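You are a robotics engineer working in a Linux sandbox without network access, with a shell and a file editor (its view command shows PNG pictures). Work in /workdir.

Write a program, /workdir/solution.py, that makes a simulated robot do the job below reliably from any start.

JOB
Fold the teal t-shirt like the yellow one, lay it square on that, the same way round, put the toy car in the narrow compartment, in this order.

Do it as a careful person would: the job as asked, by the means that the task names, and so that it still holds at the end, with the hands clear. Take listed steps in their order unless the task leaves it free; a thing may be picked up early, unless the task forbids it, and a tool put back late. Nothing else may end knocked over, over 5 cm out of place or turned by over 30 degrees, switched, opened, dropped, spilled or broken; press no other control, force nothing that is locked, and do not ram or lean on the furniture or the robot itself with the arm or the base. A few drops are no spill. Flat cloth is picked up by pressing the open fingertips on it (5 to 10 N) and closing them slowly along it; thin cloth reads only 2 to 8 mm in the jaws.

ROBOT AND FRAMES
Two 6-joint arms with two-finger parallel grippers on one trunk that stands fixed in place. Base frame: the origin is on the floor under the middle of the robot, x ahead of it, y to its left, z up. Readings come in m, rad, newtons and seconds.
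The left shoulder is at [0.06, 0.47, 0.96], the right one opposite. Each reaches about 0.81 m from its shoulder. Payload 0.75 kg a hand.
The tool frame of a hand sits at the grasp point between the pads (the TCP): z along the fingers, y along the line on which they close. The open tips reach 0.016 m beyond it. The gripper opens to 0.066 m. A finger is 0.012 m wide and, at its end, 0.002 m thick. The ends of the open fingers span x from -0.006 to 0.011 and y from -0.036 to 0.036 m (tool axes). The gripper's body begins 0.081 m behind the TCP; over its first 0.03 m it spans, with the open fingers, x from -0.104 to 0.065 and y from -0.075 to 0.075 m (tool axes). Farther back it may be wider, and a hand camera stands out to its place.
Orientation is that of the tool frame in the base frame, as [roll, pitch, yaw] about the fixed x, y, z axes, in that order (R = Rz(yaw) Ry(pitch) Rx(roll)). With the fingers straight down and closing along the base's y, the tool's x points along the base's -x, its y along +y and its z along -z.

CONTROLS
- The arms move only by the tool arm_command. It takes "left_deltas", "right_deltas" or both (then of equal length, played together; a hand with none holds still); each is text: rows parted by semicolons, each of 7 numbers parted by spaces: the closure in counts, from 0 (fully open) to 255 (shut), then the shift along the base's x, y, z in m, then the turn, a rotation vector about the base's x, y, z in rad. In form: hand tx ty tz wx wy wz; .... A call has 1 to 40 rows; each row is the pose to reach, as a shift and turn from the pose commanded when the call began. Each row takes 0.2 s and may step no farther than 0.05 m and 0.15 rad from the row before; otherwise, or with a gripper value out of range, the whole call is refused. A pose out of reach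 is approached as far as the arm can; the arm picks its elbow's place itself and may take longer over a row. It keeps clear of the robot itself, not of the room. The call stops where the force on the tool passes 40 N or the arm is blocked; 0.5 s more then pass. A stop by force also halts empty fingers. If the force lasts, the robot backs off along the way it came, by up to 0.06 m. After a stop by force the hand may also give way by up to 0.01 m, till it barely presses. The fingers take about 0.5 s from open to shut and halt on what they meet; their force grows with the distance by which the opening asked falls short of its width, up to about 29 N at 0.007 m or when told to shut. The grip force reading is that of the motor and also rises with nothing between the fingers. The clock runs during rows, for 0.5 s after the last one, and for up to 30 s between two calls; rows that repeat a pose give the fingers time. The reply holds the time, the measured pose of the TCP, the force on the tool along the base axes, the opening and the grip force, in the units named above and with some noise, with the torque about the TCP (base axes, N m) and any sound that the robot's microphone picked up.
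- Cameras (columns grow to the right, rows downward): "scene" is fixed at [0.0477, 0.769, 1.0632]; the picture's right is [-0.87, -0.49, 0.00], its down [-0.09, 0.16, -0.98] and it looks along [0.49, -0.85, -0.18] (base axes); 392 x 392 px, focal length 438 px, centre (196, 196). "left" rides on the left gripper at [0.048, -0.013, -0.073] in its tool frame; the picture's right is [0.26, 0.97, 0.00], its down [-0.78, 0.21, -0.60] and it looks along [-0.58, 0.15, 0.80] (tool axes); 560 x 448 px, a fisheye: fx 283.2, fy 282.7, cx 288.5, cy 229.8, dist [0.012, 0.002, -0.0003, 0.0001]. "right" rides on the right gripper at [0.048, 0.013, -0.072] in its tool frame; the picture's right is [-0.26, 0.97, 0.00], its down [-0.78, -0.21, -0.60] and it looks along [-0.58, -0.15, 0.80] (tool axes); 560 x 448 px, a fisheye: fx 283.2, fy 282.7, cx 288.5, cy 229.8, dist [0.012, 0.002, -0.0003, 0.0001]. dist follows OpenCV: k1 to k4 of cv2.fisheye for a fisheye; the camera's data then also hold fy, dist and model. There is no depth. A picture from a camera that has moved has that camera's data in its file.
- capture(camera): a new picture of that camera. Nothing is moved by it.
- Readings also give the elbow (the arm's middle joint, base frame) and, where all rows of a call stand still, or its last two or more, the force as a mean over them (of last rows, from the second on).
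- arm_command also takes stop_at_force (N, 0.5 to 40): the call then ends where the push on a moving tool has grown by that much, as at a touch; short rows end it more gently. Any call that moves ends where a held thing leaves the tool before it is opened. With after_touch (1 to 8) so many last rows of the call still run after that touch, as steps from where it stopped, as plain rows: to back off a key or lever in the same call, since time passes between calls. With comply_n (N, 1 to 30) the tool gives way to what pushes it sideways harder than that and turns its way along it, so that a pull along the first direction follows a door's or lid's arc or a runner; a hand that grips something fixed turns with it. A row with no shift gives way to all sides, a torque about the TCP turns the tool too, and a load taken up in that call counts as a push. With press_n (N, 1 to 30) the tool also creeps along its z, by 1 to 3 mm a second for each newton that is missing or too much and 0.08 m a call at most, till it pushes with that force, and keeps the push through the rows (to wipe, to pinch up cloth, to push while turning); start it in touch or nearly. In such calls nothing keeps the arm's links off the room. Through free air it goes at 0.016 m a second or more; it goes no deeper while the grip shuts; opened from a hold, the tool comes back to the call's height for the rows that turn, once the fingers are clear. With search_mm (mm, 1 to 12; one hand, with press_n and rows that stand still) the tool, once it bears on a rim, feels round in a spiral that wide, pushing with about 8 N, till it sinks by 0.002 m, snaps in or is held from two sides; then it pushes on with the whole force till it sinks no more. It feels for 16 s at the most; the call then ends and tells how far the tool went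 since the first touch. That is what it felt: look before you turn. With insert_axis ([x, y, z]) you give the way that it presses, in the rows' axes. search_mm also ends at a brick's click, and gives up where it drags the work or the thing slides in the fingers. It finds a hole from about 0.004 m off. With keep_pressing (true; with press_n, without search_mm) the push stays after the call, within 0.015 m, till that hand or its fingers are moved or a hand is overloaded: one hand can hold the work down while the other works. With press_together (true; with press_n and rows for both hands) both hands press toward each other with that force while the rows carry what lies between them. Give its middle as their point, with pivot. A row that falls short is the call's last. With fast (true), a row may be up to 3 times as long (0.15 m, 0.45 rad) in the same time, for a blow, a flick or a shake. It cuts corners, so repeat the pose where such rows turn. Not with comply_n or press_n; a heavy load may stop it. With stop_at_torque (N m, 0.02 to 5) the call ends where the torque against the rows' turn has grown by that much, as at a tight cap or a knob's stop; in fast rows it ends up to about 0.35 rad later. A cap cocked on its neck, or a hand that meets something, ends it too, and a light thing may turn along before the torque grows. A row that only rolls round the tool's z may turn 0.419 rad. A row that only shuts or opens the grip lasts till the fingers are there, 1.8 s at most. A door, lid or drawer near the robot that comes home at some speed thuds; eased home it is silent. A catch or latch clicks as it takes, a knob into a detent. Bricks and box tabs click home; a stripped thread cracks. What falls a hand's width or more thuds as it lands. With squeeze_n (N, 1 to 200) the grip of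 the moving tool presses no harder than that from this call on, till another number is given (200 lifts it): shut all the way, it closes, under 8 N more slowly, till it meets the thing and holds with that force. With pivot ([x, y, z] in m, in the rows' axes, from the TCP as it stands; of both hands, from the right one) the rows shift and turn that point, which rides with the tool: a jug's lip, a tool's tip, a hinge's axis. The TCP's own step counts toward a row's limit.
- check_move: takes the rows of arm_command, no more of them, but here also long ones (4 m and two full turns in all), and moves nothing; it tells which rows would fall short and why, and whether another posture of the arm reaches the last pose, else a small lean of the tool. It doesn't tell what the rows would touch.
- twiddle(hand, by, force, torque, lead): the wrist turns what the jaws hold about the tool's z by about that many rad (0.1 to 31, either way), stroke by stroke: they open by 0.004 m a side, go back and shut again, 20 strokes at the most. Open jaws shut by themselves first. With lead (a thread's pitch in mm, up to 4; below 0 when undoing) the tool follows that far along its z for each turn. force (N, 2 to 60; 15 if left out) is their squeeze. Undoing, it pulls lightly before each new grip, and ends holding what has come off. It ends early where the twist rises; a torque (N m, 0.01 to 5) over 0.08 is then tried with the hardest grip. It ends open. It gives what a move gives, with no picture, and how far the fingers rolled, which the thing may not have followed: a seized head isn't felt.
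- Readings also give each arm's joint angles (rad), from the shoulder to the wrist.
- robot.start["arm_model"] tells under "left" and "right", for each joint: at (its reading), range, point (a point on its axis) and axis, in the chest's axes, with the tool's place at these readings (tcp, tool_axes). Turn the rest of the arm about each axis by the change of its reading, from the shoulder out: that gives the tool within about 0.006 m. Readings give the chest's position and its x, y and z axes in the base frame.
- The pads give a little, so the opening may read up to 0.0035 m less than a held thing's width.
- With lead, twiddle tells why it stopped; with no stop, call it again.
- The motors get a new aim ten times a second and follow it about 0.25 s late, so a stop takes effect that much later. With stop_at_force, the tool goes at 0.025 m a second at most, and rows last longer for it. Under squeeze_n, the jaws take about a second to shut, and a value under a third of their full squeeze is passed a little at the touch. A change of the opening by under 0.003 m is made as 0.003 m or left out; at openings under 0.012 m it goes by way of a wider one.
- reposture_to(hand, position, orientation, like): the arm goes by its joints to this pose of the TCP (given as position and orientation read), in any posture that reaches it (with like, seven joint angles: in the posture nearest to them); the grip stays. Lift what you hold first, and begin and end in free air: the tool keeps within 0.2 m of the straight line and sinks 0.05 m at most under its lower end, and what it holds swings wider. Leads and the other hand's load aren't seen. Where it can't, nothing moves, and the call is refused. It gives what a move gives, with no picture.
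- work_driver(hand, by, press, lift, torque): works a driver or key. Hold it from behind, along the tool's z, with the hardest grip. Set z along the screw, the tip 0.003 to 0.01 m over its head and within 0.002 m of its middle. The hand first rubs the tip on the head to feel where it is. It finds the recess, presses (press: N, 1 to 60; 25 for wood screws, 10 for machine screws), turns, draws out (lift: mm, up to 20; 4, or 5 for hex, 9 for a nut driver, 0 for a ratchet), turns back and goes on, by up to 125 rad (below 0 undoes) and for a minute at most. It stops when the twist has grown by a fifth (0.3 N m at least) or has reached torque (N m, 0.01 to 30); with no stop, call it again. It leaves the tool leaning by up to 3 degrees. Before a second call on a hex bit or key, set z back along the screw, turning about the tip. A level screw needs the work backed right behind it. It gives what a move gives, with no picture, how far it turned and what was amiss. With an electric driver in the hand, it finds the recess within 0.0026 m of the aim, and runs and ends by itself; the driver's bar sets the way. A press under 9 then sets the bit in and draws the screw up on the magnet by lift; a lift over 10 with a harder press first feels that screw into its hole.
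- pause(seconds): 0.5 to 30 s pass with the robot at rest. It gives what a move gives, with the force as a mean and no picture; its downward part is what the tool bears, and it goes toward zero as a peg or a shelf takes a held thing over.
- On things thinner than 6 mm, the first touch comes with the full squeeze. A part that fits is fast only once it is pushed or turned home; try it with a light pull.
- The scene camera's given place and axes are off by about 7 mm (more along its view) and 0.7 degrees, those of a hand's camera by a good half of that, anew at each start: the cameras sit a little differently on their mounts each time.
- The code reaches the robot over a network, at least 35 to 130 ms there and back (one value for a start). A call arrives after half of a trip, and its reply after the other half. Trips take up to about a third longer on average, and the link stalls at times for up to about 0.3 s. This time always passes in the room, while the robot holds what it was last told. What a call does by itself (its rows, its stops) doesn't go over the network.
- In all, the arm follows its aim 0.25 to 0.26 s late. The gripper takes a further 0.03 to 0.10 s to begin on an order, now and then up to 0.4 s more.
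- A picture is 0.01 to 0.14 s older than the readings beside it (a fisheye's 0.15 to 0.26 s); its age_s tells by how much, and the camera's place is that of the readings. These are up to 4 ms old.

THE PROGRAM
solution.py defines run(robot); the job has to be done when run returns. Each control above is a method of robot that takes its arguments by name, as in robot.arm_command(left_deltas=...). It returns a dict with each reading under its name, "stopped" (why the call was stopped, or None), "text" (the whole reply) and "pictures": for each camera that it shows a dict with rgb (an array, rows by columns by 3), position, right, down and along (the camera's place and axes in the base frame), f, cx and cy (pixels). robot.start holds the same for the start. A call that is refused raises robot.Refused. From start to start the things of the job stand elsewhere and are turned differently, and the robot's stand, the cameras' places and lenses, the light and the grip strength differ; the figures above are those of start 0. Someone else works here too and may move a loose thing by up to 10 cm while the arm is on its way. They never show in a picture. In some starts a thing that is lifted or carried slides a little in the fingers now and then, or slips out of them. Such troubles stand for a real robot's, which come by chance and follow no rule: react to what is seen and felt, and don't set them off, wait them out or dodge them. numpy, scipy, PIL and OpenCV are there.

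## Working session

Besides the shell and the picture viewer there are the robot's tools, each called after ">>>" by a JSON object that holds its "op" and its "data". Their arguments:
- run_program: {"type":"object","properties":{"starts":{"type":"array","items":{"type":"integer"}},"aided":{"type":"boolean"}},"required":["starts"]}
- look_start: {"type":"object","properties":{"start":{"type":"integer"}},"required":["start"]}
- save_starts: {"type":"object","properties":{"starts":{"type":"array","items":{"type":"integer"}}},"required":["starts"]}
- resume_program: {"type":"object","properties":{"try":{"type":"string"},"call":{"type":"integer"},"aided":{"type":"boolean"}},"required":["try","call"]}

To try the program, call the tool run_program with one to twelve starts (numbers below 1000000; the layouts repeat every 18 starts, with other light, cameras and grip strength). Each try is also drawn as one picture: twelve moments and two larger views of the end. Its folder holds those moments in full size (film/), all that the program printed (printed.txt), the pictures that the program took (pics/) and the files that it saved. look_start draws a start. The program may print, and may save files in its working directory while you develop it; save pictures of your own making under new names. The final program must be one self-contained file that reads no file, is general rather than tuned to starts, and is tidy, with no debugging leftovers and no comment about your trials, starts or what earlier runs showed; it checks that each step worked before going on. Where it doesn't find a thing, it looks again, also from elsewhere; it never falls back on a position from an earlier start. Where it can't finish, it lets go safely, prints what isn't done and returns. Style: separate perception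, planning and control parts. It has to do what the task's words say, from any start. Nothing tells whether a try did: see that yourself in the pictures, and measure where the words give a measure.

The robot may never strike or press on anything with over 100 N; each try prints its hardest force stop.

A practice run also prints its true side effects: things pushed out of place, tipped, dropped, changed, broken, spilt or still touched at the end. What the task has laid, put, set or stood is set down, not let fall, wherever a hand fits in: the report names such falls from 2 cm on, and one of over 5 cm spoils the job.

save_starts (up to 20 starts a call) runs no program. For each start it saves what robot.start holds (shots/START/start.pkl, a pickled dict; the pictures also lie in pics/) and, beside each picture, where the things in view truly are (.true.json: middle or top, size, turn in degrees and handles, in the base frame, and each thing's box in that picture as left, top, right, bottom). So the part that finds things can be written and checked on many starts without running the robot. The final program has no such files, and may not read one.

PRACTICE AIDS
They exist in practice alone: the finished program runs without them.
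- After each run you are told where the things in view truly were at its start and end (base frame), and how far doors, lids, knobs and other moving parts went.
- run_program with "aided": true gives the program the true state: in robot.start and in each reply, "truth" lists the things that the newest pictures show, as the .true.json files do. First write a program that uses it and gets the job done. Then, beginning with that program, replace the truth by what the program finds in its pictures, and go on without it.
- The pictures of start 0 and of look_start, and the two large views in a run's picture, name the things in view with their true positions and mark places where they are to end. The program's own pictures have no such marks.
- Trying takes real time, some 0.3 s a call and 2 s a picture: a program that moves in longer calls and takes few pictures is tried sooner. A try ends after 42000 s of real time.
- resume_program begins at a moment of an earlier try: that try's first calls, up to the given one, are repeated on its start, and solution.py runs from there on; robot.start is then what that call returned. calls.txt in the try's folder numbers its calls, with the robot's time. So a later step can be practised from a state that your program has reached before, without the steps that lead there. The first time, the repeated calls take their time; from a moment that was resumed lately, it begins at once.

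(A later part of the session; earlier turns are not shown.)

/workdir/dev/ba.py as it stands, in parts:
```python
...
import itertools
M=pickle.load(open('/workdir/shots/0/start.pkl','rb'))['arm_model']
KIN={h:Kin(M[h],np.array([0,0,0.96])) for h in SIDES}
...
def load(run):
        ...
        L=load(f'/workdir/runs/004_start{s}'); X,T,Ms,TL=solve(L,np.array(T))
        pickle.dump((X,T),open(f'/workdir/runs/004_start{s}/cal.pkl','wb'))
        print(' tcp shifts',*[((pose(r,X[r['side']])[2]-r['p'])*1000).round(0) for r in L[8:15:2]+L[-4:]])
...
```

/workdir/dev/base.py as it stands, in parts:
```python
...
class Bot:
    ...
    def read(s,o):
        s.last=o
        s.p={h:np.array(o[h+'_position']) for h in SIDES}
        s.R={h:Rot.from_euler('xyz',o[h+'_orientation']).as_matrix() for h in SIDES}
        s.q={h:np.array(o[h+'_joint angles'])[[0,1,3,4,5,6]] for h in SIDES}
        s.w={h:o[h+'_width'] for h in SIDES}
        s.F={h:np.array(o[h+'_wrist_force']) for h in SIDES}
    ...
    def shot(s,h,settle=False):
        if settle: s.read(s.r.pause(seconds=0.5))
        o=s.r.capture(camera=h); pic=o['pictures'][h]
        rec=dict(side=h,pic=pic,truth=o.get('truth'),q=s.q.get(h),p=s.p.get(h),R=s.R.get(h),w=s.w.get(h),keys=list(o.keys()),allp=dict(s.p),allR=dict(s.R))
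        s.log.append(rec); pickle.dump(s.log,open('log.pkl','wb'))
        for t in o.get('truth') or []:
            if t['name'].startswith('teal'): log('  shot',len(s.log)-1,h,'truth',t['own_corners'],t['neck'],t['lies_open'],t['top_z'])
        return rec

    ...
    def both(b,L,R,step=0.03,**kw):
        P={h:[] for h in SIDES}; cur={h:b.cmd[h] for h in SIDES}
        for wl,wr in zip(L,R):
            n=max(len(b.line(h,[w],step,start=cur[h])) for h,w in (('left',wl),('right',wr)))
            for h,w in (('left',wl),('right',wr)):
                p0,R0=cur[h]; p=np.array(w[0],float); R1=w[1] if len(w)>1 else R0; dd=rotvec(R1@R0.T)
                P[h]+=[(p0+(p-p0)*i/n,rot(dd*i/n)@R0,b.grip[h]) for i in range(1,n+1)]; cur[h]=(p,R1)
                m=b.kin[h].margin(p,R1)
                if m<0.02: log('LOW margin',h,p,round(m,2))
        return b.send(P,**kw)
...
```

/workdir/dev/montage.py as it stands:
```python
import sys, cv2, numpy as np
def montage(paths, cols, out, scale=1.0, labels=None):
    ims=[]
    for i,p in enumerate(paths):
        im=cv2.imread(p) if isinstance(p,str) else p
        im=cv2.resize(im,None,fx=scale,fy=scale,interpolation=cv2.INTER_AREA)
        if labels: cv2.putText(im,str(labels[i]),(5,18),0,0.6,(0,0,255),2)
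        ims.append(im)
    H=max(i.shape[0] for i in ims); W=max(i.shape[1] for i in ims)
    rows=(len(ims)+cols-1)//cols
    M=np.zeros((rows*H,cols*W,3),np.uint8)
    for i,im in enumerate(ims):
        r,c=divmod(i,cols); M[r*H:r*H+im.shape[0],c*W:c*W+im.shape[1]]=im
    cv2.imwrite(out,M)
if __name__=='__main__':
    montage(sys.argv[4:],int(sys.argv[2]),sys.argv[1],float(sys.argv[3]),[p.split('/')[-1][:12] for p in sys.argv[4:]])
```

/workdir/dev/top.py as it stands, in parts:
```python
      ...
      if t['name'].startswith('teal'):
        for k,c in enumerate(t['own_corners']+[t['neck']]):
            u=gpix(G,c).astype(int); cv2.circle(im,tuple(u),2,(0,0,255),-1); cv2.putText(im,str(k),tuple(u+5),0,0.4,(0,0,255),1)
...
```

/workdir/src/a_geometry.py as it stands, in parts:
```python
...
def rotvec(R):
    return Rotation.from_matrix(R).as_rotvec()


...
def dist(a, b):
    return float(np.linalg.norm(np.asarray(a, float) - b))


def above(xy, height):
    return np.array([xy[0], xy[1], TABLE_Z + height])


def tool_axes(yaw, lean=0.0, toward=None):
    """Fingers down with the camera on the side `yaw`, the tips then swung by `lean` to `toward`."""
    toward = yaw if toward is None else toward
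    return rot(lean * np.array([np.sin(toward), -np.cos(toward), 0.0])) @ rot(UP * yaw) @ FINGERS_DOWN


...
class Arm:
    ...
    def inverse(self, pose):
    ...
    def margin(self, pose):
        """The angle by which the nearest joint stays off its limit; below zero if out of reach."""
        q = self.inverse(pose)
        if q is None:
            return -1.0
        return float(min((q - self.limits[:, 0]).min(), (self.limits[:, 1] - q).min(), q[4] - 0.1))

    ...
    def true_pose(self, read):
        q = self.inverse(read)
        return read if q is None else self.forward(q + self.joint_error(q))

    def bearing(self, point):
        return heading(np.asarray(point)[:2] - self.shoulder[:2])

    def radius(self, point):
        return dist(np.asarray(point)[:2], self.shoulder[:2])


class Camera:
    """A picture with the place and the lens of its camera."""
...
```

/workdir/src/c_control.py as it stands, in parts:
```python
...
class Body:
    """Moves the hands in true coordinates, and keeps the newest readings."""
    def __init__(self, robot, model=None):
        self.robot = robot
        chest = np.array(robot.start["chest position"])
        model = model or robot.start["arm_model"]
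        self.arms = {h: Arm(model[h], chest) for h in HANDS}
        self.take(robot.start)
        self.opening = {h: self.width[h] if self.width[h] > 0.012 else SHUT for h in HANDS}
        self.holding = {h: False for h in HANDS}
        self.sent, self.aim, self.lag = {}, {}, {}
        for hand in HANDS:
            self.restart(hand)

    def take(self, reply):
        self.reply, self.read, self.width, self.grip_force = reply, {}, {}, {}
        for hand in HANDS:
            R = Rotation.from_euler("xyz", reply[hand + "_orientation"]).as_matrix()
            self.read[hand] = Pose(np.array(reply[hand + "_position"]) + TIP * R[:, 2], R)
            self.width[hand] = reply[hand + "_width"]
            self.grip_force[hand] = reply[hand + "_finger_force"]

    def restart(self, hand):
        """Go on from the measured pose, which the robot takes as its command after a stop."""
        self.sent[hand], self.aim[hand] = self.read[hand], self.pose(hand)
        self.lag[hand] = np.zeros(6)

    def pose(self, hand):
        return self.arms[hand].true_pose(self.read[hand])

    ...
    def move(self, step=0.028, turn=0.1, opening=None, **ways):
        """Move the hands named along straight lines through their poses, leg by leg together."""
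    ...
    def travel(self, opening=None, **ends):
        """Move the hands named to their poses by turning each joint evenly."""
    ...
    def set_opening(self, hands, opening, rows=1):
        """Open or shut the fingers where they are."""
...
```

View /workdir/dev/t.png

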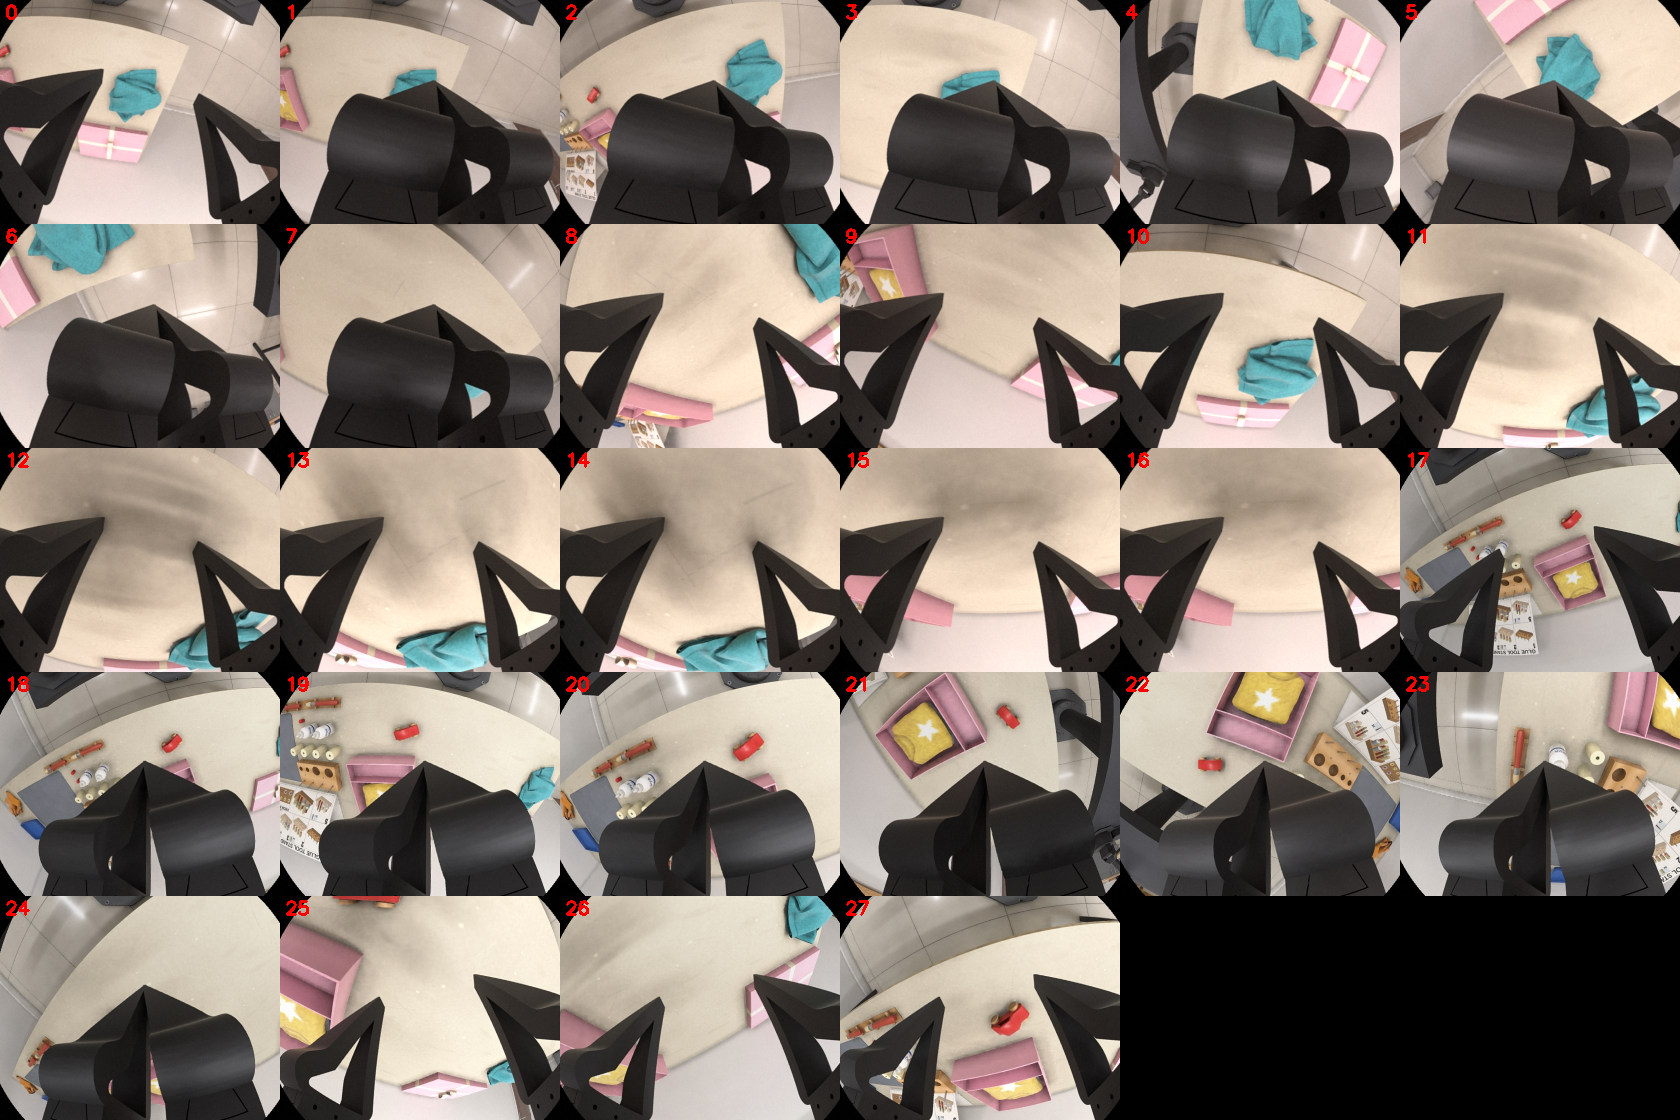

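```bash
cd /workdir; cat > dev/h.py <<'E'
import sys,os,glob,pickle,time
sys.path.insert(0,'/workdir/dev')
for _f in sorted(glob.glob(os.environ.get('SRC','/workdir/src')+'/*.py')): exec(compile(open(_f).read(),_f,'exec'),globals())
np.set_printoptions(suppress=True,linewidth=200,precision=4)
from montage import montage
d=np.radians
MODEL=pickle.load(open('/workdir/shots/0/start.pkl','rb'))['arm_model']
T0=time.time(); STATES={}; SHOTS=[]
def log(*a):
    with open('log.txt','a') as f: print(*a,file=f)
def key(reply): return (round(reply['time_s'],1),)+tuple(np.round(reply['left_position'],2))+tuple(np.round(reply['right_position'],2))
def trace(b,paths):
    o=b.reply
    for h in paths:
        P=b.pose(h)
        log(f"  t={o['time_s']:.1f} ({time.time()-T0:.0f}s) {h} tip={P.tip.round(4)} e={((P.tip-b.aim[h].tip)*1000).round(1)} eR={np.degrees(rotvec(P.R@b.aim[h].R.T)).round(1)} w={b.width[h]} gf={b.grip_force[h]} F={o[h+'_wrist_force']}",(o['stopped'] or '')[:90], 'SHORT '+o['text'][o['text'].find('short')-60:][:200] if 'short' in o['text'] else '')
    STATES[o['time_s']]=dict(sent=dict(b.sent),aim=dict(b.aim),lag=dict(b.lag),opening=dict(b.opening),read=dict(b.read))
    pickle.dump({t:{k:{h:tuple(v) if isinstance(v,tuple) else v for h,v in x.items()} for k,x in s.items()} for t,s in STATES.items()},open('states.pkl','wb'))
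def startno(): return int(os.getcwd().split('start')[-1])
def body(robot,cal=True):
    b=Body(robot,robot.start.get('arm_model') or MODEL); s=startno()
    if cal:
        f=f'/workdir/cal/{s}.pkl'
        X=pickle.load(open(f if os.path.exists(f) else f'/workdir/runs/004_start{s}/cal.pkl','rb'))[0]
        for h in HANDS: b.arms[h].errors=X[h]; b.restart(h)
    t=robot.start['time_s']
    if t>0:
        for f in sorted(glob.glob(f'/workdir/runs/*_start{s}/states.pkl'))[::-1]:
            S=pickle.load(open(f,'rb')); ts=[x for x in S if x<=t+0.15]
            if ts and t-max(ts)<4 and all(dist(S[max(ts)]['read'][h][0],b.read[h].tip)<0.003 for h in HANDS):
                x=S[max(ts)]; b.lag=x['lag']; b.opening=x['opening']; b.sent={h:Pose(*x['sent'][h]) for h in HANDS}; b.aim={h:Pose(*x['aim'][h]) for h in HANDS}; log('state from',f,max(ts)); break
        for h in HANDS: b.holding[h]=b.opening[h]==SHUT and b.width[h]>0.001
    return b
def shot(b,h,settle=True):
    if settle and h!='scene': b.take(b.robot.pause(seconds=0.5))
    o=b.robot.capture(camera=h); pic=o['pictures'][h]
    rec=dict(side=h,pic=pic,truth=o.get('truth'),read={k:tuple(v) for k,v in b.read.items()},w=dict(b.width),errors=b.arms[h].errors.copy() if h in HANDS else None)
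    SHOTS.append(rec); pickle.dump(SHOTS,open('log.pkl','wb'))
    for t in o.get('truth') or []:
        if t['name'].startswith('teal'): log('  shot',len(SHOTS)-1,h,'truth',t.get('own_corners'),t.get('neck'),t.get('lies_open'),t.get('top_z'))
    return rec
def teal(rec):
    for t in rec['truth'] or []:
        if t['name'].startswith('teal'): return t
def fit(b,h,tip,yaw,free=True):
    a=b.arms[h]; tip=np.array(tip,float); best=None
    for lean in d(np.arange(0,50 if tip[2]<0.85 else 90,2.5)):
        P=Pose(tip,tool_axes(yaw,lean,a.bearing(tip) if free else yaw)); m=a.margin(P)
        if m>0.15: return P
        if best is None or m>best[0]: best=(m,P)
    log('LOW margin',h,tip,best[0]); return best[1]
def pinch(b,h,xy,yaw,opening=0.035,force=8,rows=6,lift=0.03,R=None,z=0):
    a=b.arms[h]
    if R is None:
        best=None
        for lean in d(np.arange(0,50,2.5)):
            s=1 if np.cos(yaw-a.bearing(xy))>0 else -1
            R=tool_axes(yaw,s*lean); m=min(a.margin(Pose(above(xy,k),R)) for k in (-0.01,0.06))
            if best is None or m>best[0]: best=(m,R)
            if m>0.15: break
        R=best[1]
    b.travel(opening=opening,**{h:Pose(above(xy,0.07+z),R)})
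    b.move(step=0.02,**{h:Pose(above(xy,0.022+z),R)})
    e=b.pose(h).tip-b.aim[h].tip; e[2]=0
    depth=force*a.radius(xy)**2/310
    b.move(step=0.008,**{h:Pose(above(xy,z-depth)-e,R)})
    b.set_opening([h],SHUT,rows)
    if lift: b.move(step=0.015,**{h:Pose(above(xy,lift+z),R)})
    b.holding[h]=b.width[h]>EMPTY_WIDTH
    log('PINCH',h,xy,b.width[h],b.grip_force[h]); return b.holding[h]
def cam_of(rec):
    c=Camera(rec['pic'])
    if rec['side'] in HANDS:
        a=Arm(MODEL[rec['side']],np.array([0,0,0.96])); a.errors=rec['errors']; r=Pose(*rec['read'][rec['side']]); t=a.true_pose(r); M=t.R@r.R.T
        c.p=t.tip+M@(c.p+c.R@a.errors[15:18]-r.tip); c.R=M@c.R@rot(a.errors[12:15])
    return c
E
cat > solution.py <<'E'
import sys; sys.path.insert(0,'/workdir/dev')
from h import *
V=[((0.36,0.30,1.12),0,0,0),((0.44,0.42,1.05),60,0,0),((0.42,0.38,1.0),20,25,-90),((0.40,0.25,1.0),-20,25,90),((0.34,0.2,0.92),-10,0,0),((0.42,0.26,1.10),-80,0,0),((0.56,0.25,1.08),-150,22,-25),((0.52,0.22,1.05),-30,15,-25)]
def run(robot):
    b=body(robot,False)
    for p,yaw,lean,to in V:
        b.travel(**{h:Pose(np.array(p)*[1,s,1],tool_axes(d(yaw*s),d(lean),d(to*s))) for h,s in zip(HANDS,(1,-1))})
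        shot(b,'left'); shot(b,'right',False)
E
python3 - <<'E'
import sys; sys.path.insert(0,'/workdir'); 
from solution import *
a=Arm(MODEL['left'],np.array([0,0,0.96]))
for p,yaw,lean,to in V:
    P=Pose(np.array(p),tool_axes(d(yaw),d(lean),d(to))); print(a.margin(P),a.inverse(P))
E
```

```text
0.3762465787230642 [ 0.5155 -0.0176  1.3363 -0.      1.8229  0.5155]
0.5896908271654222 [ 0.1308  0.0805  1.4517 -0.      1.6094  1.178 ]
0.8180663245749655 [-0.0034  0.0237  1.7583  0.4449  1.381   0.2557]
0.41447662432634824 [ 0.7412  0.3617  1.2889 -0.3247  1.7846  0.37  ]
1.0025340551984607 [ 0.7672  0.1709  1.7741 -0.      1.1966  0.5927]
0.3668134012192712 [ 0.5281  0.2321  1.0772 -0.      1.8323 -0.8682]
0.6398816217161173 [ 0.4107  0.4061  0.9359  0.0097  1.4157 -2.2069]
0.7262075390782584 [ 0.5052  0.398   1.0222 -0.0179  1.4602 -0.0188]
```

>>> {"op": "run_program", "data": {"starts": [0,1,2,3,4,5,6,7,8], "aided": true}}

```text
start 0: the program ran to its end; ended at 29 s after 32 calls; force stops 0; side effects: none; picture: runs/013_start0/film.png
truly, at the start (base frame, m): teal t-shirt middle [0.573, 0.34, 0.762], its own corners (two of the hem, then the upper outer ends) [[0.488, 0.322, 0.742], [0.578, 0.256, 0.741], [0.635, 0.278, 0.741], [0.464, 0.392, 0.741]], the middle of its top edge [0.634, 0.346, 0.742], 26% lying open; toy car middle [0.475, -0.253, 0.759], turned 115.0 degrees
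truly, at the end (base frame, m): teal t-shirt middle [0.573, 0.34, 0.762], its own corners (two of the hem, then the upper outer ends) [[0.488, 0.322, 0.742], [0.578, 0.256, 0.741], [0.635, 0.278, 0.741], [0.464, 0.392, 0.741]], the middle of its top edge [0.634, 0.346, 0.742], 26% lying open; toy car middle [0.475, -0.253, 0.759], turned 115.0 degrees; narrow compartment top [0.601, -0.318, 0.77], turned -82.0 degrees; pink gift box middle [0.721, -0.301, 0.774], turned -82.0 degrees; folded yellow t-shirt middle [0.754, -0.296, 0.774], turned -82.0 degrees; folded white t-shirt middle [0.754, -0.293, 0.754], turned -82.0 degrees; spare roller sleeve middle [0.563, -0.495, 0.77], turned 90.0 degrees; small glue bottle middle [0.485, -0.52, 0.793], turned -90.0 degrees; spare roller sleeve middle [0.563, -0.558, 0.77], turned 90.0 degrees

start 1: the program ran to its end; ended at 32 s after 32 calls; force stops 0; side effects: none; picture: runs/013_start1/film.png
truly, at the start (base frame, m): teal t-shirt middle [0.519, 0.275, 0.762], its own corners (two of the hem, then the upper outer ends) [[0.433, 0.266, 0.742], [0.516, 0.191, 0.741], [0.574, 0.207, 0.741], [0.415, 0.337, 0.741]], the middle of its top edge [0.58, 0.275, 0.742], 26% lying open; toy car middle [0.458, -0.415, 0.759], turned 60.0 degrees; narrow compartment top [0.62, -0.337, 0.77], turned -63.0 degrees; small glue bottle middle [0.485, -0.52, 0.793], turned -90.0 degrees; pink gift box middle [0.728, -0.281, 0.774], turned -63.0 degrees; spare roller sleeve middle [0.563, -0.495, 0.77], turned 90.0 degrees
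truly, at the end (base frame, m): teal t-shirt middle [0.519, 0.275, 0.762], its own corners (two of the hem, then the upper outer ends) [[0.433, 0.266, 0.742], [0.516, 0.191, 0.741], [0.574, 0.207, 0.741], [0.415, 0.337, 0.741]], the middle of its top edge [0.58, 0.275, 0.742], 26% lying open; toy car middle [0.458, -0.415, 0.759], turned 60.0 degrees; narrow compartment top [0.62, -0.337, 0.77], turned -63.0 degrees; pink gift box middle [0.728, -0.281, 0.774], turned -63.0 degrees; folded yellow t-shirt middle [0.757, -0.265, 0.774], turned -63.0 degrees; folded white t-shirt middle [0.756, -0.266, 0.754], turned -63.0 degrees; spare roller sleeve middle [0.563, -0.495, 0.77], turned 90.0 degrees; small glue bottle middle [0.485, -0.52, 0.793], turned -90.0 degrees

start 2: the program ran to its end; ended at 30 s after 32 calls; force stops 0; side effects: none; picture: runs/013_start2/film.png
truly, at the start (base frame, m): teal t-shirt middle [0.472, 0.385, 0.762], its own corners (two of the hem, then the upper outer ends) [[0.386, 0.389, 0.742], [0.456, 0.302, 0.741], [0.516, 0.308, 0.741], [0.381, 0.463, 0.741]], the middle of its top edge [0.533, 0.374, 0.742], 25% lying open; toy car middle [0.421, -0.144, 0.759], turned -91.0 degrees; narrow compartment top [0.505, -0.285, 0.77], turned -92.0 degrees
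truly, at the end (base frame, m): teal t-shirt middle [0.472, 0.385, 0.762], its own corners (two of the hem, then the upper outer ends) [[0.386, 0.389, 0.742], [0.456, 0.302, 0.741], [0.516, 0.308, 0.741], [0.381, 0.463, 0.741]], the middle of its top edge [0.533, 0.374, 0.742], 25% lying open; toy car middle [0.421, -0.144, 0.759], turned -91.0 degrees; narrow compartment top [0.505, -0.285, 0.77], turned -92.0 degrees; pink gift box middle [0.627, -0.289, 0.774], turned -92.0 degrees; folded yellow t-shirt middle [0.659, -0.289, 0.774], turned -92.0 degrees; folded white t-shirt middle [0.66, -0.291, 0.754], turned -92.0 degrees; spare roller sleeve middle [0.513, -0.445, 0.77], turned 90.0 degrees; small glue bottle middle [0.435, -0.47, 0.793], turned -90.0 degrees; spare roller sleeve middle [0.513, -0.508, 0.77], turned 90.0 degrees; small glue bottle middle [0.435, -0.542, 0.793], turned -70.0 degrees; pink lid middle [0.815, 0.34, 0.765], turned 2.0 degrees

start 3: the program ran to its end; ended at 31 s after 32 calls; force stops 0; side effects: none; picture: runs/013_start3/film.png
truly, at the start (base frame, m): teal t-shirt middle [0.517, 0.339, 0.762], its own corners (two of the hem, then the upper outer ends) [[0.431, 0.33, 0.742], [0.514, 0.255, 0.741], [0.572, 0.271, 0.741], [0.414, 0.402, 0.741]], the middle of its top edge [0.578, 0.339, 0.742], 25% lying open; toy car middle [0.376, -0.192, 0.759], turned 142.0 degrees; narrow compartment top [0.493, -0.311, 0.77], turned -75.0 degrees; pink gift box middle [0.611, -0.28, 0.774], turned -75.0 degrees; folded yellow t-shirt middle [0.643, -0.271, 0.774], turned -75.0 degrees; folded white t-shirt middle [0.643, -0.268, 0.754], turned -75.0 degrees
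truly, at the end (base frame, m): teal t-shirt middle [0.517, 0.339, 0.762], its own corners (two of the hem, then the upper outer ends) [[0.431, 0.33, 0.742], [0.514, 0.255, 0.741], [0.572, 0.271, 0.741], [0.414, 0.402, 0.741]], the middle of its top edge [0.578, 0.339, 0.742], 25% lying open; toy car middle [0.376, -0.192, 0.759], turned 142.0 degrees; narrow compartment top [0.493, -0.311, 0.77], turned -75.0 degrees; pink gift box middle [0.611, -0.28, 0.774], turned -75.0 degrees; folded yellow t-shirt middle [0.643, -0.271, 0.774], turned -75.0 degrees; folded white t-shirt middle [0.643, -0.268, 0.754], turned -75.0 degrees; pink lid middle [0.765, 0.29, 0.765], turned 2.0 degrees; spare roller sleeve middle [0.463, -0.495, 0.77], turned 90.0 degrees; small glue bottle middle [0.385, -0.52, 0.793], turned -90.0 degrees

start 4: the program ran to its end; ended at 30 s after 32 calls; force stops 0; side effects: none; picture: runs/013_start4/film.png
truly, at the start (base frame, m): teal t-shirt middle [0.495, 0.339, 0.762], its own corners (two of the hem, then the upper outer ends) [[0.414, 0.369, 0.742], [0.454, 0.265, 0.741], [0.514, 0.253, 0.741], [0.431, 0.441, 0.741]], the middle of its top edge [0.55, 0.311, 0.742], 26% lying open; toy car middle [0.389, -0.154, 0.759], turned 9.0 degrees; narrow compartment top [0.587, -0.272, 0.77], turned -77.0 degrees; pink gift box middle [0.706, -0.244, 0.774], turned -77.0 degrees
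truly, at the end (base frame, m): teal t-shirt middle [0.495, 0.339, 0.762], its own corners (two of the hem, then the upper outer ends) [[0.414, 0.369, 0.742], [0.454, 0.265, 0.741], [0.514, 0.253, 0.741], [0.431, 0.441, 0.741]], the middle of its top edge [0.55, 0.311, 0.742], 26% lying open; toy car middle [0.389, -0.154, 0.759], turned 9.0 degrees; narrow compartment top [0.587, -0.272, 0.77], turned -77.0 degrees; pink gift box middle [0.706, -0.244, 0.774], turned -77.0 degrees; folded yellow t-shirt middle [0.738, -0.236, 0.774], turned -77.0 degrees; folded white t-shirt middle [0.738, -0.233, 0.754], turned -77.0 degrees; spare roller sleeve middle [0.563, -0.495, 0.77], turned 90.0 degrees; small glue bottle middle [0.485, -0.52, 0.793], turned -90.0 degrees; spare roller sleeve middle [0.563, -0.558, 0.77], turned 90.0 degrees

start 5: the program ran to its end; ended at 33 s after 32 calls; force stops 0; side effects: none; picture: runs/013_start5/film.png
truly, at the start (base frame, m): teal t-shirt middle [0.473, 0.407, 0.762], its own corners (two of the hem, then the upper outer ends) [[0.391, 0.378, 0.742], [0.49, 0.324, 0.741], [0.543, 0.353, 0.741], [0.358, 0.444, 0.741]], the middle of its top edge [0.533, 0.42, 0.742], 25% lying open; toy car middle [0.296, -0.196, 0.759], turned -85.0 degrees; narrow compartment top [0.411, -0.063, 0.77], turned -106.0 degrees; pink gift box middle [0.529, -0.096, 0.774], turned -106.0 degrees; folded yellow t-shirt middle [0.56, -0.104, 0.774], turned -106.0 degrees; folded white t-shirt middle [0.558, -0.105, 0.754], turned -106.0 degrees; spare roller sleeve middle [0.463, -0.395, 0.77], turned 90.0 degrees; small glue bottle middle [0.385, -0.42, 0.793], turned -90.0 degrees
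truly, at the end (base frame, m): teal t-shirt middle [0.473, 0.407, 0.762], its own corners (two of the hem, then the upper outer ends) [[0.391, 0.378, 0.742], [0.49, 0.324, 0.741], [0.543, 0.353, 0.741], [0.358, 0.444, 0.741]], the middle of its top edge [0.533, 0.42, 0.742], 25% lying open; toy car middle [0.296, -0.196, 0.759], turned -85.0 degrees; narrow compartment top [0.411, -0.063, 0.77], turned -106.0 degrees; folded yellow t-shirt middle [0.56, -0.104, 0.774], turned -106.0 degrees; folded white t-shirt middle [0.558, -0.105, 0.754], turned -106.0 degrees; pink gift box middle [0.529, -0.096, 0.774], turned -106.0 degrees; spare roller sleeve middle [0.463, -0.395, 0.77], turned 90.0 degrees; small glue bottle middle [0.385, -0.42, 0.793], turned -90.0 degrees; spare roller sleeve middle [0.463, -0.458, 0.77], turned 90.0 degrees; small glue bottle middle [0.385, -0.492, 0.793], turned -70.0 degrees; pink lid middle [0.765, 0.39, 0.765], turned 2.0 degrees; spare roller sleeve middle [0.463, -0.521, 0.77], turned 90.0 degrees

start 6: the program ran to its end; ended at 30 s after 32 calls; force stops 0; side effects: none; picture: runs/013_start6/film.png
truly, at the start (base frame, m): teal t-shirt middle [0.428, 0.164, 0.762], its own corners (two of the hem, then the upper outer ends) [[0.342, 0.157, 0.742], [0.422, 0.08, 0.741], [0.481, 0.094, 0.741], [0.327, 0.23, 0.741]], the middle of its top edge [0.489, 0.161, 0.742], 25% lying open; toy car middle [0.308, -0.358, 0.759], turned -95.0 degrees; narrow compartment top [0.441, -0.321, 0.77], turned -107.0 degrees; pink gift box middle [0.558, -0.356, 0.774], turned -107.0 degrees; folded yellow t-shirt middle [0.59, -0.364, 0.774], turned -107.0 degrees; folded white t-shirt middle [0.587, -0.365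, 0.754], turned -107.0 degrees; spare roller sleeve middle [0.463, -0.595, 0.77], turned 90.0 degrees; small glue bottle middle [0.385, -0.62, 0.793], turned -90.0 degrees; spare roller sleeve middle [0.463, -0.658, 0.77], turned 90.0 degrees; pink lid middle [0.765, 0.19, 0.765], turned 2.0 degrees; small glue bottle middle [0.385, -0.692, 0.793], turned -70.0 degrees; round paste brush middle [0.296, -0.654, 0.757], turned 0.0 degrees
truly, at the end (base frame, m): teal t-shirt middle [0.428, 0.164, 0.762], its own corners (two of the hem, then the upper outer ends) [[0.342, 0.157, 0.742], [0.422, 0.08, 0.741], [0.481, 0.094, 0.741], [0.327, 0.23, 0.741]], the middle of its top edge [0.489, 0.161, 0.742], 25% lying open; toy car middle [0.308, -0.358, 0.759], turned -95.0 degrees; narrow compartment top [0.441, -0.321, 0.77], turned -107.0 degrees; pink gift box middle [0.558, -0.356, 0.774], turned -107.0 degrees; folded yellow t-shirt middle [0.59, -0.364, 0.774], turned -107.0 degrees; folded white t-shirt middle [0.587, -0.365, 0.754], turned -107.0 degrees; pink lid middle [0.765, 0.19, 0.765], turned 2.0 degrees

start 7: the program ran to its end; ended at 30 s after 32 calls; force stops 0; side effects: none; picture: runs/013_start7/film.png
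truly, at the start (base frame, m): teal t-shirt middle [0.474, 0.234, 0.762], its own corners (two of the hem, then the upper outer ends) [[0.391, 0.259, 0.742], [0.439, 0.158, 0.741], [0.499, 0.15, 0.741], [0.403, 0.331, 0.741]], the middle of its top edge [0.53, 0.21, 0.742], 26% lying open; toy car middle [0.398, -0.285, 0.759], turned 3.0 degrees; narrow compartment top [0.535, -0.376, 0.77], turned -96.0 degrees; pink gift box middle [0.656, -0.389, 0.774], turned -96.0 degrees; folded yellow t-shirt middle [0.689, -0.392, 0.774], turned -96.0 degrees; small glue bottle middle [0.435, -0.57, 0.793], turned -90.0 degrees; spare roller sleeve middle [0.513, -0.545, 0.77], turned 90.0 degrees; folded white t-shirt middle [0.688, -0.393, 0.754], turned -96.0 degrees
truly, at the end (base frame, m): teal t-shirt middle [0.474, 0.234, 0.762], its own corners (two of the hem, then the upper outer ends) [[0.391, 0.259, 0.742], [0.439, 0.158, 0.741], [0.499, 0.15, 0.741], [0.403, 0.331, 0.741]], the middle of its top edge [0.53, 0.21, 0.742], 26% lying open; toy car middle [0.398, -0.285, 0.759], turned 3.0 degrees; narrow compartment top [0.535, -0.376, 0.77], turned -96.0 degrees; pink gift box middle [0.656, -0.389, 0.774], turned -96.0 degrees; folded yellow t-shirt middle [0.689, -0.392, 0.774], turned -96.0 degrees; folded white t-shirt middle [0.688, -0.393, 0.754], turned -96.0 degrees; pink lid middle [0.815, 0.24, 0.765], turned 2.0 degrees; spare roller sleeve middle [0.513, -0.545, 0.77], turned 90.0 degrees

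start 8: the program ran to its end; ended at 32 s after 32 calls; force stops 0; side effects: none; picture: runs/013_start8/film.png
truly, at the start (base frame, m): teal t-shirt middle [0.58, 0.32, 0.762], its own corners (two of the hem, then the upper outer ends) [[0.493, 0.315, 0.742], [0.573, 0.236, 0.741], [0.632, 0.249, 0.741], [0.48, 0.388, 0.741]], the middle of its top edge [0.641, 0.316, 0.742], 25% lying open; toy car middle [0.412, -0.225, 0.759], turned -106.0 degrees; narrow compartment top [0.552, -0.203, 0.77], turned -106.0 degrees; pink gift box middle [0.669, -0.237, 0.774], turned -106.0 degrees; folded yellow t-shirt middle [0.7, -0.245, 0.774], turned -106.0 degrees
truly, at the end (base frame, m): teal t-shirt middle [0.58, 0.32, 0.762], its own corners (two of the hem, then the upper outer ends) [[0.493, 0.315, 0.742], [0.573, 0.236, 0.741], [0.632, 0.249, 0.741], [0.48, 0.388, 0.741]], the middle of its top edge [0.641, 0.316, 0.742], 25% lying open; toy car middle [0.412, -0.225, 0.759], turned -106.0 degrees; narrow compartment top [0.552, -0.203, 0.77], turned -106.0 degrees; pink gift box middle [0.669, -0.237, 0.774], turned -106.0 degrees; folded yellow t-shirt middle [0.7, -0.245, 0.774], turned -106.0 degrees; folded white t-shirt middle [0.698, -0.247, 0.754], turned -106.0 degrees; spare roller sleeve middle [0.563, -0.495, 0.77], turned 90.0 degrees; small glue bottle middle [0.485, -0.52, 0.793], turned -90.0 degrees
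```

>>> {"op": "run_program", "data": {"starts": [9,10,11,12,13,14,15,16,17], "aided": true}}

```text
start 9: the program ran to its end; ended at 29 s after 32 calls; force stops 0; side effects: none; picture: runs/014_start9/film.png
truly, at the start (base frame, m): teal t-shirt middle [0.551, 0.259, 0.762], its own corners (two of the hem, then the upper outer ends) [[0.465, 0.259, 0.742], [0.539, 0.175, 0.741], [0.599, 0.184, 0.741], [0.456, 0.332, 0.741]], the middle of its top edge [0.612, 0.251, 0.742], 25% lying open; toy car middle [0.353, -0.347, 0.759], turned -115.0 degrees; narrow compartment top [0.503, -0.328, 0.77], turned -66.0 degrees; pink gift box middle [0.614, -0.278, 0.774], turned -66.0 degrees; folded yellow t-shirt middle [0.643, -0.263, 0.774], turned -66.0 degrees; folded white t-shirt middle [0.642, -0.263, 0.754], turned -66.0 degrees; spare roller sleeve middle [0.513, -0.545, 0.77], turned 90.0 degrees; small glue bottle middle [0.435, -0.57, 0.793], turned -90.0 degrees; spare roller sleeve middle [0.513, -0.608, 0.77], turned 90.0 degrees; round paste brush middle [0.346, -0.604, 0.757], turned 0.0 degrees; small glue bottle middle [0.435, -0.642, 0.793], turned -70.0 degrees
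truly, at the end (base frame, m): teal t-shirt middle [0.551, 0.259, 0.762], its own corners (two of the hem, then the upper outer ends) [[0.465, 0.259, 0.742], [0.539, 0.175, 0.741], [0.599, 0.184, 0.741], [0.456, 0.332, 0.741]], the middle of its top edge [0.612, 0.251, 0.742], 25% lying open; toy car middle [0.353, -0.347, 0.759], turned -115.0 degrees; narrow compartment top [0.503, -0.328, 0.77], turned -66.0 degrees; folded yellow t-shirt middle [0.643, -0.263, 0.774], turned -66.0 degrees; pink gift box middle [0.614, -0.278, 0.774], turned -66.0 degrees; folded white t-shirt middle [0.642, -0.263, 0.754], turned -66.0 degrees; pink lid middle [0.815, 0.24, 0.765], turned 2.0 degrees; spare roller sleeve middle [0.513, -0.545, 0.77], turned 90.0 degrees

start 10: the program ran to its end; ended at 33 s after 32 calls; force stops 0; side effects: none; picture: runs/014_start10/film.png
truly, at the start (base frame, m): teal t-shirt middle [0.591, 0.444, 0.762], its own corners (two of the hem, then the upper outer ends) [[0.507, 0.466, 0.742], [0.558, 0.366, 0.741], [0.618, 0.36, 0.741], [0.517, 0.539, 0.741]], the middle of its top edge [0.648, 0.422, 0.742], 25% lying open; toy car middle [0.399, -0.311, 0.759], turned 84.0 degrees; narrow compartment top [0.515, -0.22, 0.77], turned -82.0 degrees; pink gift box middle [0.635, -0.203, 0.774], turned -82.0 degrees; folded yellow t-shirt middle [0.668, -0.198, 0.774], turned -82.0 degrees; folded white t-shirt middle [0.668, -0.196, 0.754], turned -82.0 degrees; small glue bottle middle [0.485, -0.42, 0.793], turned -90.0 degrees
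truly, at the end (base frame, m): teal t-shirt middle [0.591, 0.444, 0.762], its own corners (two of the hem, then the upper outer ends) [[0.507, 0.466, 0.742], [0.558, 0.366, 0.741], [0.618, 0.36, 0.741], [0.517, 0.539, 0.741]], the middle of its top edge [0.648, 0.422, 0.742], 25% lying open; toy car middle [0.399, -0.311, 0.759], turned 84.0 degrees; narrow compartment top [0.515, -0.22, 0.77], turned -82.0 degrees; pink gift box middle [0.635, -0.203, 0.774], turned -82.0 degrees; folded yellow t-shirt middle [0.668, -0.198, 0.774], turned -82.0 degrees; folded white t-shirt middle [0.668, -0.196, 0.754], turned -82.0 degrees; spare roller sleeve middle [0.563, -0.395, 0.77], turned 90.0 degrees; small glue bottle middle [0.485, -0.42, 0.793], turned -90.0 degrees; spare roller sleeve middle [0.563, -0.458, 0.77], turned 90.0 degrees; small glue bottle middle [0.485, -0.492, 0.793], turned -70.0 degrees; round paste brush middle [0.396, -0.454, 0.757], turned 0.0 degrees; spare roller sleeve middle [0.563, -0.521, 0.77], turned 90.0 degrees

start 11: the program ran to its end; ended at 30 s after 32 calls; force stops 0; side effects: none; picture: runs/014_start11/film.png
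truly, at the start (base frame, m): teal t-shirt middle [0.569, 0.298, 0.762], its own corners (two of the hem, then the upper outer ends) [[0.482, 0.307, 0.742], [0.547, 0.216, 0.741], [0.608, 0.219, 0.741], [0.482, 0.381, 0.741]], the middle of its top edge [0.628, 0.284, 0.742], 25% lying open; toy car middle [0.444, -0.375, 0.759], turned -73.0 degrees; narrow compartment top [0.612, -0.264, 0.77], turned -116.0 degrees
truly, at the end (base frame, m): teal t-shirt middle [0.569, 0.298, 0.762], its own corners (two of the hem, then the upper outer ends) [[0.482, 0.307, 0.742], [0.547, 0.216, 0.741], [0.608, 0.219, 0.741], [0.482, 0.381, 0.741]], the middle of its top edge [0.628, 0.284, 0.742], 25% lying open; toy car middle [0.444, -0.375, 0.759], turned -73.0 degrees; narrow compartment top [0.612, -0.264, 0.77], turned -116.0 degrees; pink gift box middle [0.722, -0.316, 0.774], turned -116.0 degrees; folded yellow t-shirt middle [0.752, -0.33, 0.774], turned -116.0 degrees; folded white t-shirt middle [0.748, -0.331, 0.754], turned -116.0 degrees

start 12: the program ran to its end; ended at 30 s after 32 calls; force stops 0; side effects: none; picture: runs/014_start12/film.png
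truly, at the start (base frame, m): teal t-shirt middle [0.448, 0.273, 0.762], its own corners (two of the hem, then the upper outer ends) [[0.371, 0.313, 0.742], [0.399, 0.204, 0.741], [0.456, 0.185, 0.741], [0.397, 0.382, 0.741]], the middle of its top edge [0.499, 0.238, 0.742], 25% lying open; toy car middle [0.289, -0.329, 0.759], turned -179.0 degrees; narrow compartment top [0.509, -0.204, 0.77], turned -87.0 degrees; pink gift box middle [0.63, -0.196, 0.774], turned -87.0 degrees
truly, at the end (base frame, m): teal t-shirt middle [0.448, 0.273, 0.762], its own corners (two of the hem, then the upper outer ends) [[0.371, 0.313, 0.742], [0.399, 0.204, 0.741], [0.456, 0.185, 0.741], [0.397, 0.382, 0.741]], the middle of its top edge [0.499, 0.238, 0.742], 25% lying open; toy car middle [0.289, -0.329, 0.759], turned -179.0 degrees; narrow compartment top [0.509, -0.204, 0.77], turned -87.0 degrees; pink gift box middle [0.63, -0.196, 0.774], turned -87.0 degrees; folded yellow t-shirt middle [0.663, -0.193, 0.774], turned -87.0 degrees; folded white t-shirt middle [0.663, -0.192, 0.754], turned -87.0 degrees; pink lid middle [0.765, 0.29, 0.765], turned 2.0 degrees; spare roller sleeve middle [0.463, -0.495, 0.77], turned 90.0 degrees; small glue bottle middle [0.385, -0.52, 0.793], turned -90.0 degrees; spare roller sleeve middle [0.463, -0.558, 0.77], turned 90.0 degrees

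start 13: the program ran to its end; ended at 31 s after 32 calls; force stops 0; side effects: none; picture: runs/014_start13/film.png
truly, at the start (base frame, m): teal t-shirt middle [0.523, 0.363, 0.762], its own corners (two of the hem, then the upper outer ends) [[0.437, 0.374, 0.742], [0.5, 0.281, 0.741], [0.56, 0.283, 0.741], [0.437, 0.448, 0.741]], the middle of its top edge [0.582, 0.347, 0.742], 26% lying open; toy car middle [0.447, -0.27, 0.759], turned 84.0 degrees; narrow compartment top [0.599, -0.178, 0.77], turned -117.0 degrees; pink gift box middle [0.708, -0.233, 0.774], turned -117.0 degrees
truly, at the end (base frame, m): teal t-shirt middle [0.523, 0.363, 0.762], its own corners (two of the hem, then the upper outer ends) [[0.437, 0.374, 0.742], [0.5, 0.281, 0.741], [0.56, 0.283, 0.741], [0.437, 0.448, 0.741]], the middle of its top edge [0.582, 0.347, 0.742], 26% lying open; toy car middle [0.447, -0.27, 0.759], turned 84.0 degrees; narrow compartment top [0.599, -0.178, 0.77], turned -117.0 degrees; pink gift box middle [0.708, -0.233, 0.774], turned -117.0 degrees; folded yellow t-shirt middle [0.738, -0.247, 0.774], turned -117.0 degrees; folded white t-shirt middle [0.733, -0.248, 0.754], turned -117.0 degrees; spare roller sleeve middle [0.563, -0.495, 0.77], turned 90.0 degrees; small glue bottle middle [0.485, -0.52, 0.793], turned -90.0 degrees; spare roller sleeve middle [0.563, -0.558, 0.77], turned 90.0 degrees

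start 14: the program ran to its end; ended at 30 s after 32 calls; force stops 0; side effects: none; picture: runs/014_start14/film.png
truly, at the start (base frame, m): teal t-shirt middle [0.465, 0.269, 0.762], its own corners (two of the hem, then the upper outer ends) [[0.381, 0.292, 0.742], [0.432, 0.192, 0.741], [0.492, 0.185, 0.741], [0.391, 0.365, 0.741]], the middle of its top edge [0.522, 0.246, 0.742], 25% lying open; toy car middle [0.348, -0.358, 0.759], turned -56.0 degrees; narrow compartment top [0.505, -0.282, 0.77], turned -99.0 degrees; pink gift box middle [0.625, -0.302, 0.774], turned -99.0 degrees; folded yellow t-shirt middle [0.657, -0.306, 0.774], turned -99.0 degrees; small glue bottle middle [0.385, -0.52, 0.793], turned -90.0 degrees
truly, at the end (base frame, m): teal t-shirt middle [0.465, 0.269, 0.762], its own corners (two of the hem, then the upper outer ends) [[0.381, 0.292, 0.742], [0.432, 0.192, 0.741], [0.492, 0.185, 0.741], [0.391, 0.365, 0.741]], the middle of its top edge [0.522, 0.246, 0.742], 25% lying open; toy car middle [0.348, -0.358, 0.759], turned -56.0 degrees; narrow compartment top [0.505, -0.282, 0.77], turned -99.0 degrees; pink gift box middle [0.625, -0.302, 0.774], turned -99.0 degrees; folded yellow t-shirt middle [0.657, -0.306, 0.774], turned -99.0 degrees; folded white t-shirt middle [0.656, -0.307, 0.754], turned -99.0 degrees; pink lid middle [0.765, 0.29, 0.765], turned 2.0 degrees; spare roller sleeve middle [0.463, -0.495, 0.77], turned 90.0 degrees; small glue bottle middle [0.385, -0.52, 0.793], turned -90.0 degrees

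start 15: the program ran to its end; ended at 32 s after 32 calls; force stops 0; side effects: none; picture: runs/014_start15/film.png
truly, at the start (base frame, m): teal t-shirt middle [0.411, 0.293, 0.762], its own corners (two of the hem, then the upper outer ends) [[0.327, 0.271, 0.742], [0.42, 0.21, 0.741], [0.475, 0.234, 0.741], [0.299, 0.34, 0.741]], the middle of its top edge [0.471, 0.302, 0.742], 26% lying open; toy car middle [0.338, -0.162, 0.759], turned -149.0 degrees; narrow compartment top [0.496, -0.21, 0.77], turned -106.0 degrees; pink gift box middle [0.613, -0.245, 0.774], turned -106.0 degrees
truly, at the end (base frame, m): teal t-shirt middle [0.411, 0.293, 0.762], its own corners (two of the hem, then the upper outer ends) [[0.327, 0.271, 0.742], [0.42, 0.21, 0.741], [0.475, 0.234, 0.741], [0.299, 0.34, 0.741]], the middle of its top edge [0.471, 0.302, 0.742], 26% lying open; toy car middle [0.338, -0.162, 0.759], turned -149.0 degrees; narrow compartment top [0.496, -0.21, 0.77], turned -106.0 degrees; pink gift box middle [0.613, -0.245, 0.774], turned -106.0 degrees; folded yellow t-shirt middle [0.645, -0.253, 0.774], turned -106.0 degrees; folded white t-shirt middle [0.642, -0.254, 0.754], turned -106.0 degrees; pink lid middle [0.765, 0.29, 0.765], turned 2.0 degrees; spare roller sleeve middle [0.463, -0.495, 0.77], turned 90.0 degrees; small glue bottle middle [0.385, -0.52, 0.793], turned -90.0 degrees

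start 16: the program ran to its end; ended at 31 s after 32 calls; force stops 0; side effects: none; picture: runs/014_start16/film.png
truly, at the start (base frame, m): teal t-shirt middle [0.464, 0.357, 0.762], its own corners (two of the hem, then the upper outer ends) [[0.38, 0.38, 0.742], [0.43, 0.28, 0.741], [0.49, 0.273, 0.741], [0.391, 0.453, 0.741]], the middle of its top edge [0.521, 0.334, 0.742], 26% lying open; toy car middle [0.401, -0.311, 0.759], turned 64.0 degrees; narrow compartment top [0.312, -0.104, 0.77], turned -90.0 degrees; pink gift box middle [0.434, -0.104, 0.774], turned -90.0 degrees; folded yellow t-shirt middle [0.467, -0.103, 0.774], turned -90.0 degrees; folded white t-shirt middle [0.467, -0.104, 0.754], turned -90.0 degrees; spare roller sleeve middle [0.463, -0.395, 0.77], turned 90.0 degrees; small glue bottle middle [0.385, -0.42, 0.793], turned -90.0 degrees; pink lid middle [0.765, 0.39, 0.765], turned 2.0 degrees
truly, at the end (base frame, m): teal t-shirt middle [0.464, 0.357, 0.762], its own corners (two of the hem, then the upper outer ends) [[0.38, 0.38, 0.742], [0.43, 0.28, 0.741], [0.49, 0.273, 0.741], [0.391, 0.453, 0.741]], the middle of its top edge [0.521, 0.334, 0.742], 26% lying open; toy car middle [0.401, -0.311, 0.759], turned 64.0 degrees; narrow compartment top [0.312, -0.104, 0.77], turned -90.0 degrees; folded yellow t-shirt middle [0.467, -0.103, 0.774], turned -90.0 degrees; folded white t-shirt middle [0.467, -0.104, 0.754], turned -90.0 degrees; spare roller sleeve middle [0.463, -0.395, 0.77], turned 90.0 degrees; pink gift box middle [0.434, -0.104, 0.774], turned -90.0 degrees; small glue bottle middle [0.385, -0.42, 0.793], turned -90.0 degrees; spare roller sleeve middle [0.463, -0.458, 0.77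], turned 90.0 degrees; small glue bottle middle [0.385, -0.492, 0.793], turned -70.0 degrees; spare roller sleeve middle [0.463, -0.521, 0.77], turned 90.0 degrees; pink lid middle [0.765, 0.39, 0.765], turned 2.0 degrees; round paste brush middle [0.296, -0.454, 0.757], turned 0.0 degrees

start 17: the program ran to its end; ended at 31 s after 32 calls; force stops 0; side effects: none; picture: runs/014_start17/film.png
truly, at the start (base frame, m): teal t-shirt middle [0.487, 0.161, 0.762], its own corners (two of the hem, then the upper outer ends) [[0.401, 0.156, 0.742], [0.48, 0.077, 0.741], [0.539, 0.09, 0.741], [0.387, 0.228, 0.741]], the middle of its top edge [0.548, 0.157, 0.742], 25% lying open; toy car middle [0.38, -0.346, 0.759], turned -87.0 degrees; narrow compartment top [0.488, -0.366, 0.77], turned -83.0 degrees; pink gift box middle [0.609, -0.352, 0.774], turned -83.0 degrees; folded yellow t-shirt middle [0.641, -0.347, 0.774], turned -83.0 degrees; folded white t-shirt middle [0.642, -0.345, 0.754], turned -83.0 degrees
truly, at the end (base frame, m): teal t-shirt middle [0.487, 0.161, 0.762], its own corners (two of the hem, then the upper outer ends) [[0.401, 0.156, 0.742], [0.48, 0.077, 0.741], [0.539, 0.09, 0.741], [0.387, 0.228, 0.741]], the middle of its top edge [0.548, 0.157, 0.742], 25% lying open; toy car middle [0.38, -0.346, 0.759], turned -87.0 degrees; narrow compartment top [0.488, -0.366, 0.77], turned -83.0 degrees; pink gift box middle [0.609, -0.352, 0.774], turned -83.0 degrees; folded yellow t-shirt middle [0.641, -0.347, 0.774], turned -83.0 degrees; folded white t-shirt middle [0.642, -0.345, 0.754], turned -83.0 degrees; pink lid middle [0.815, 0.14, 0.765], turned 2.0 degrees
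```

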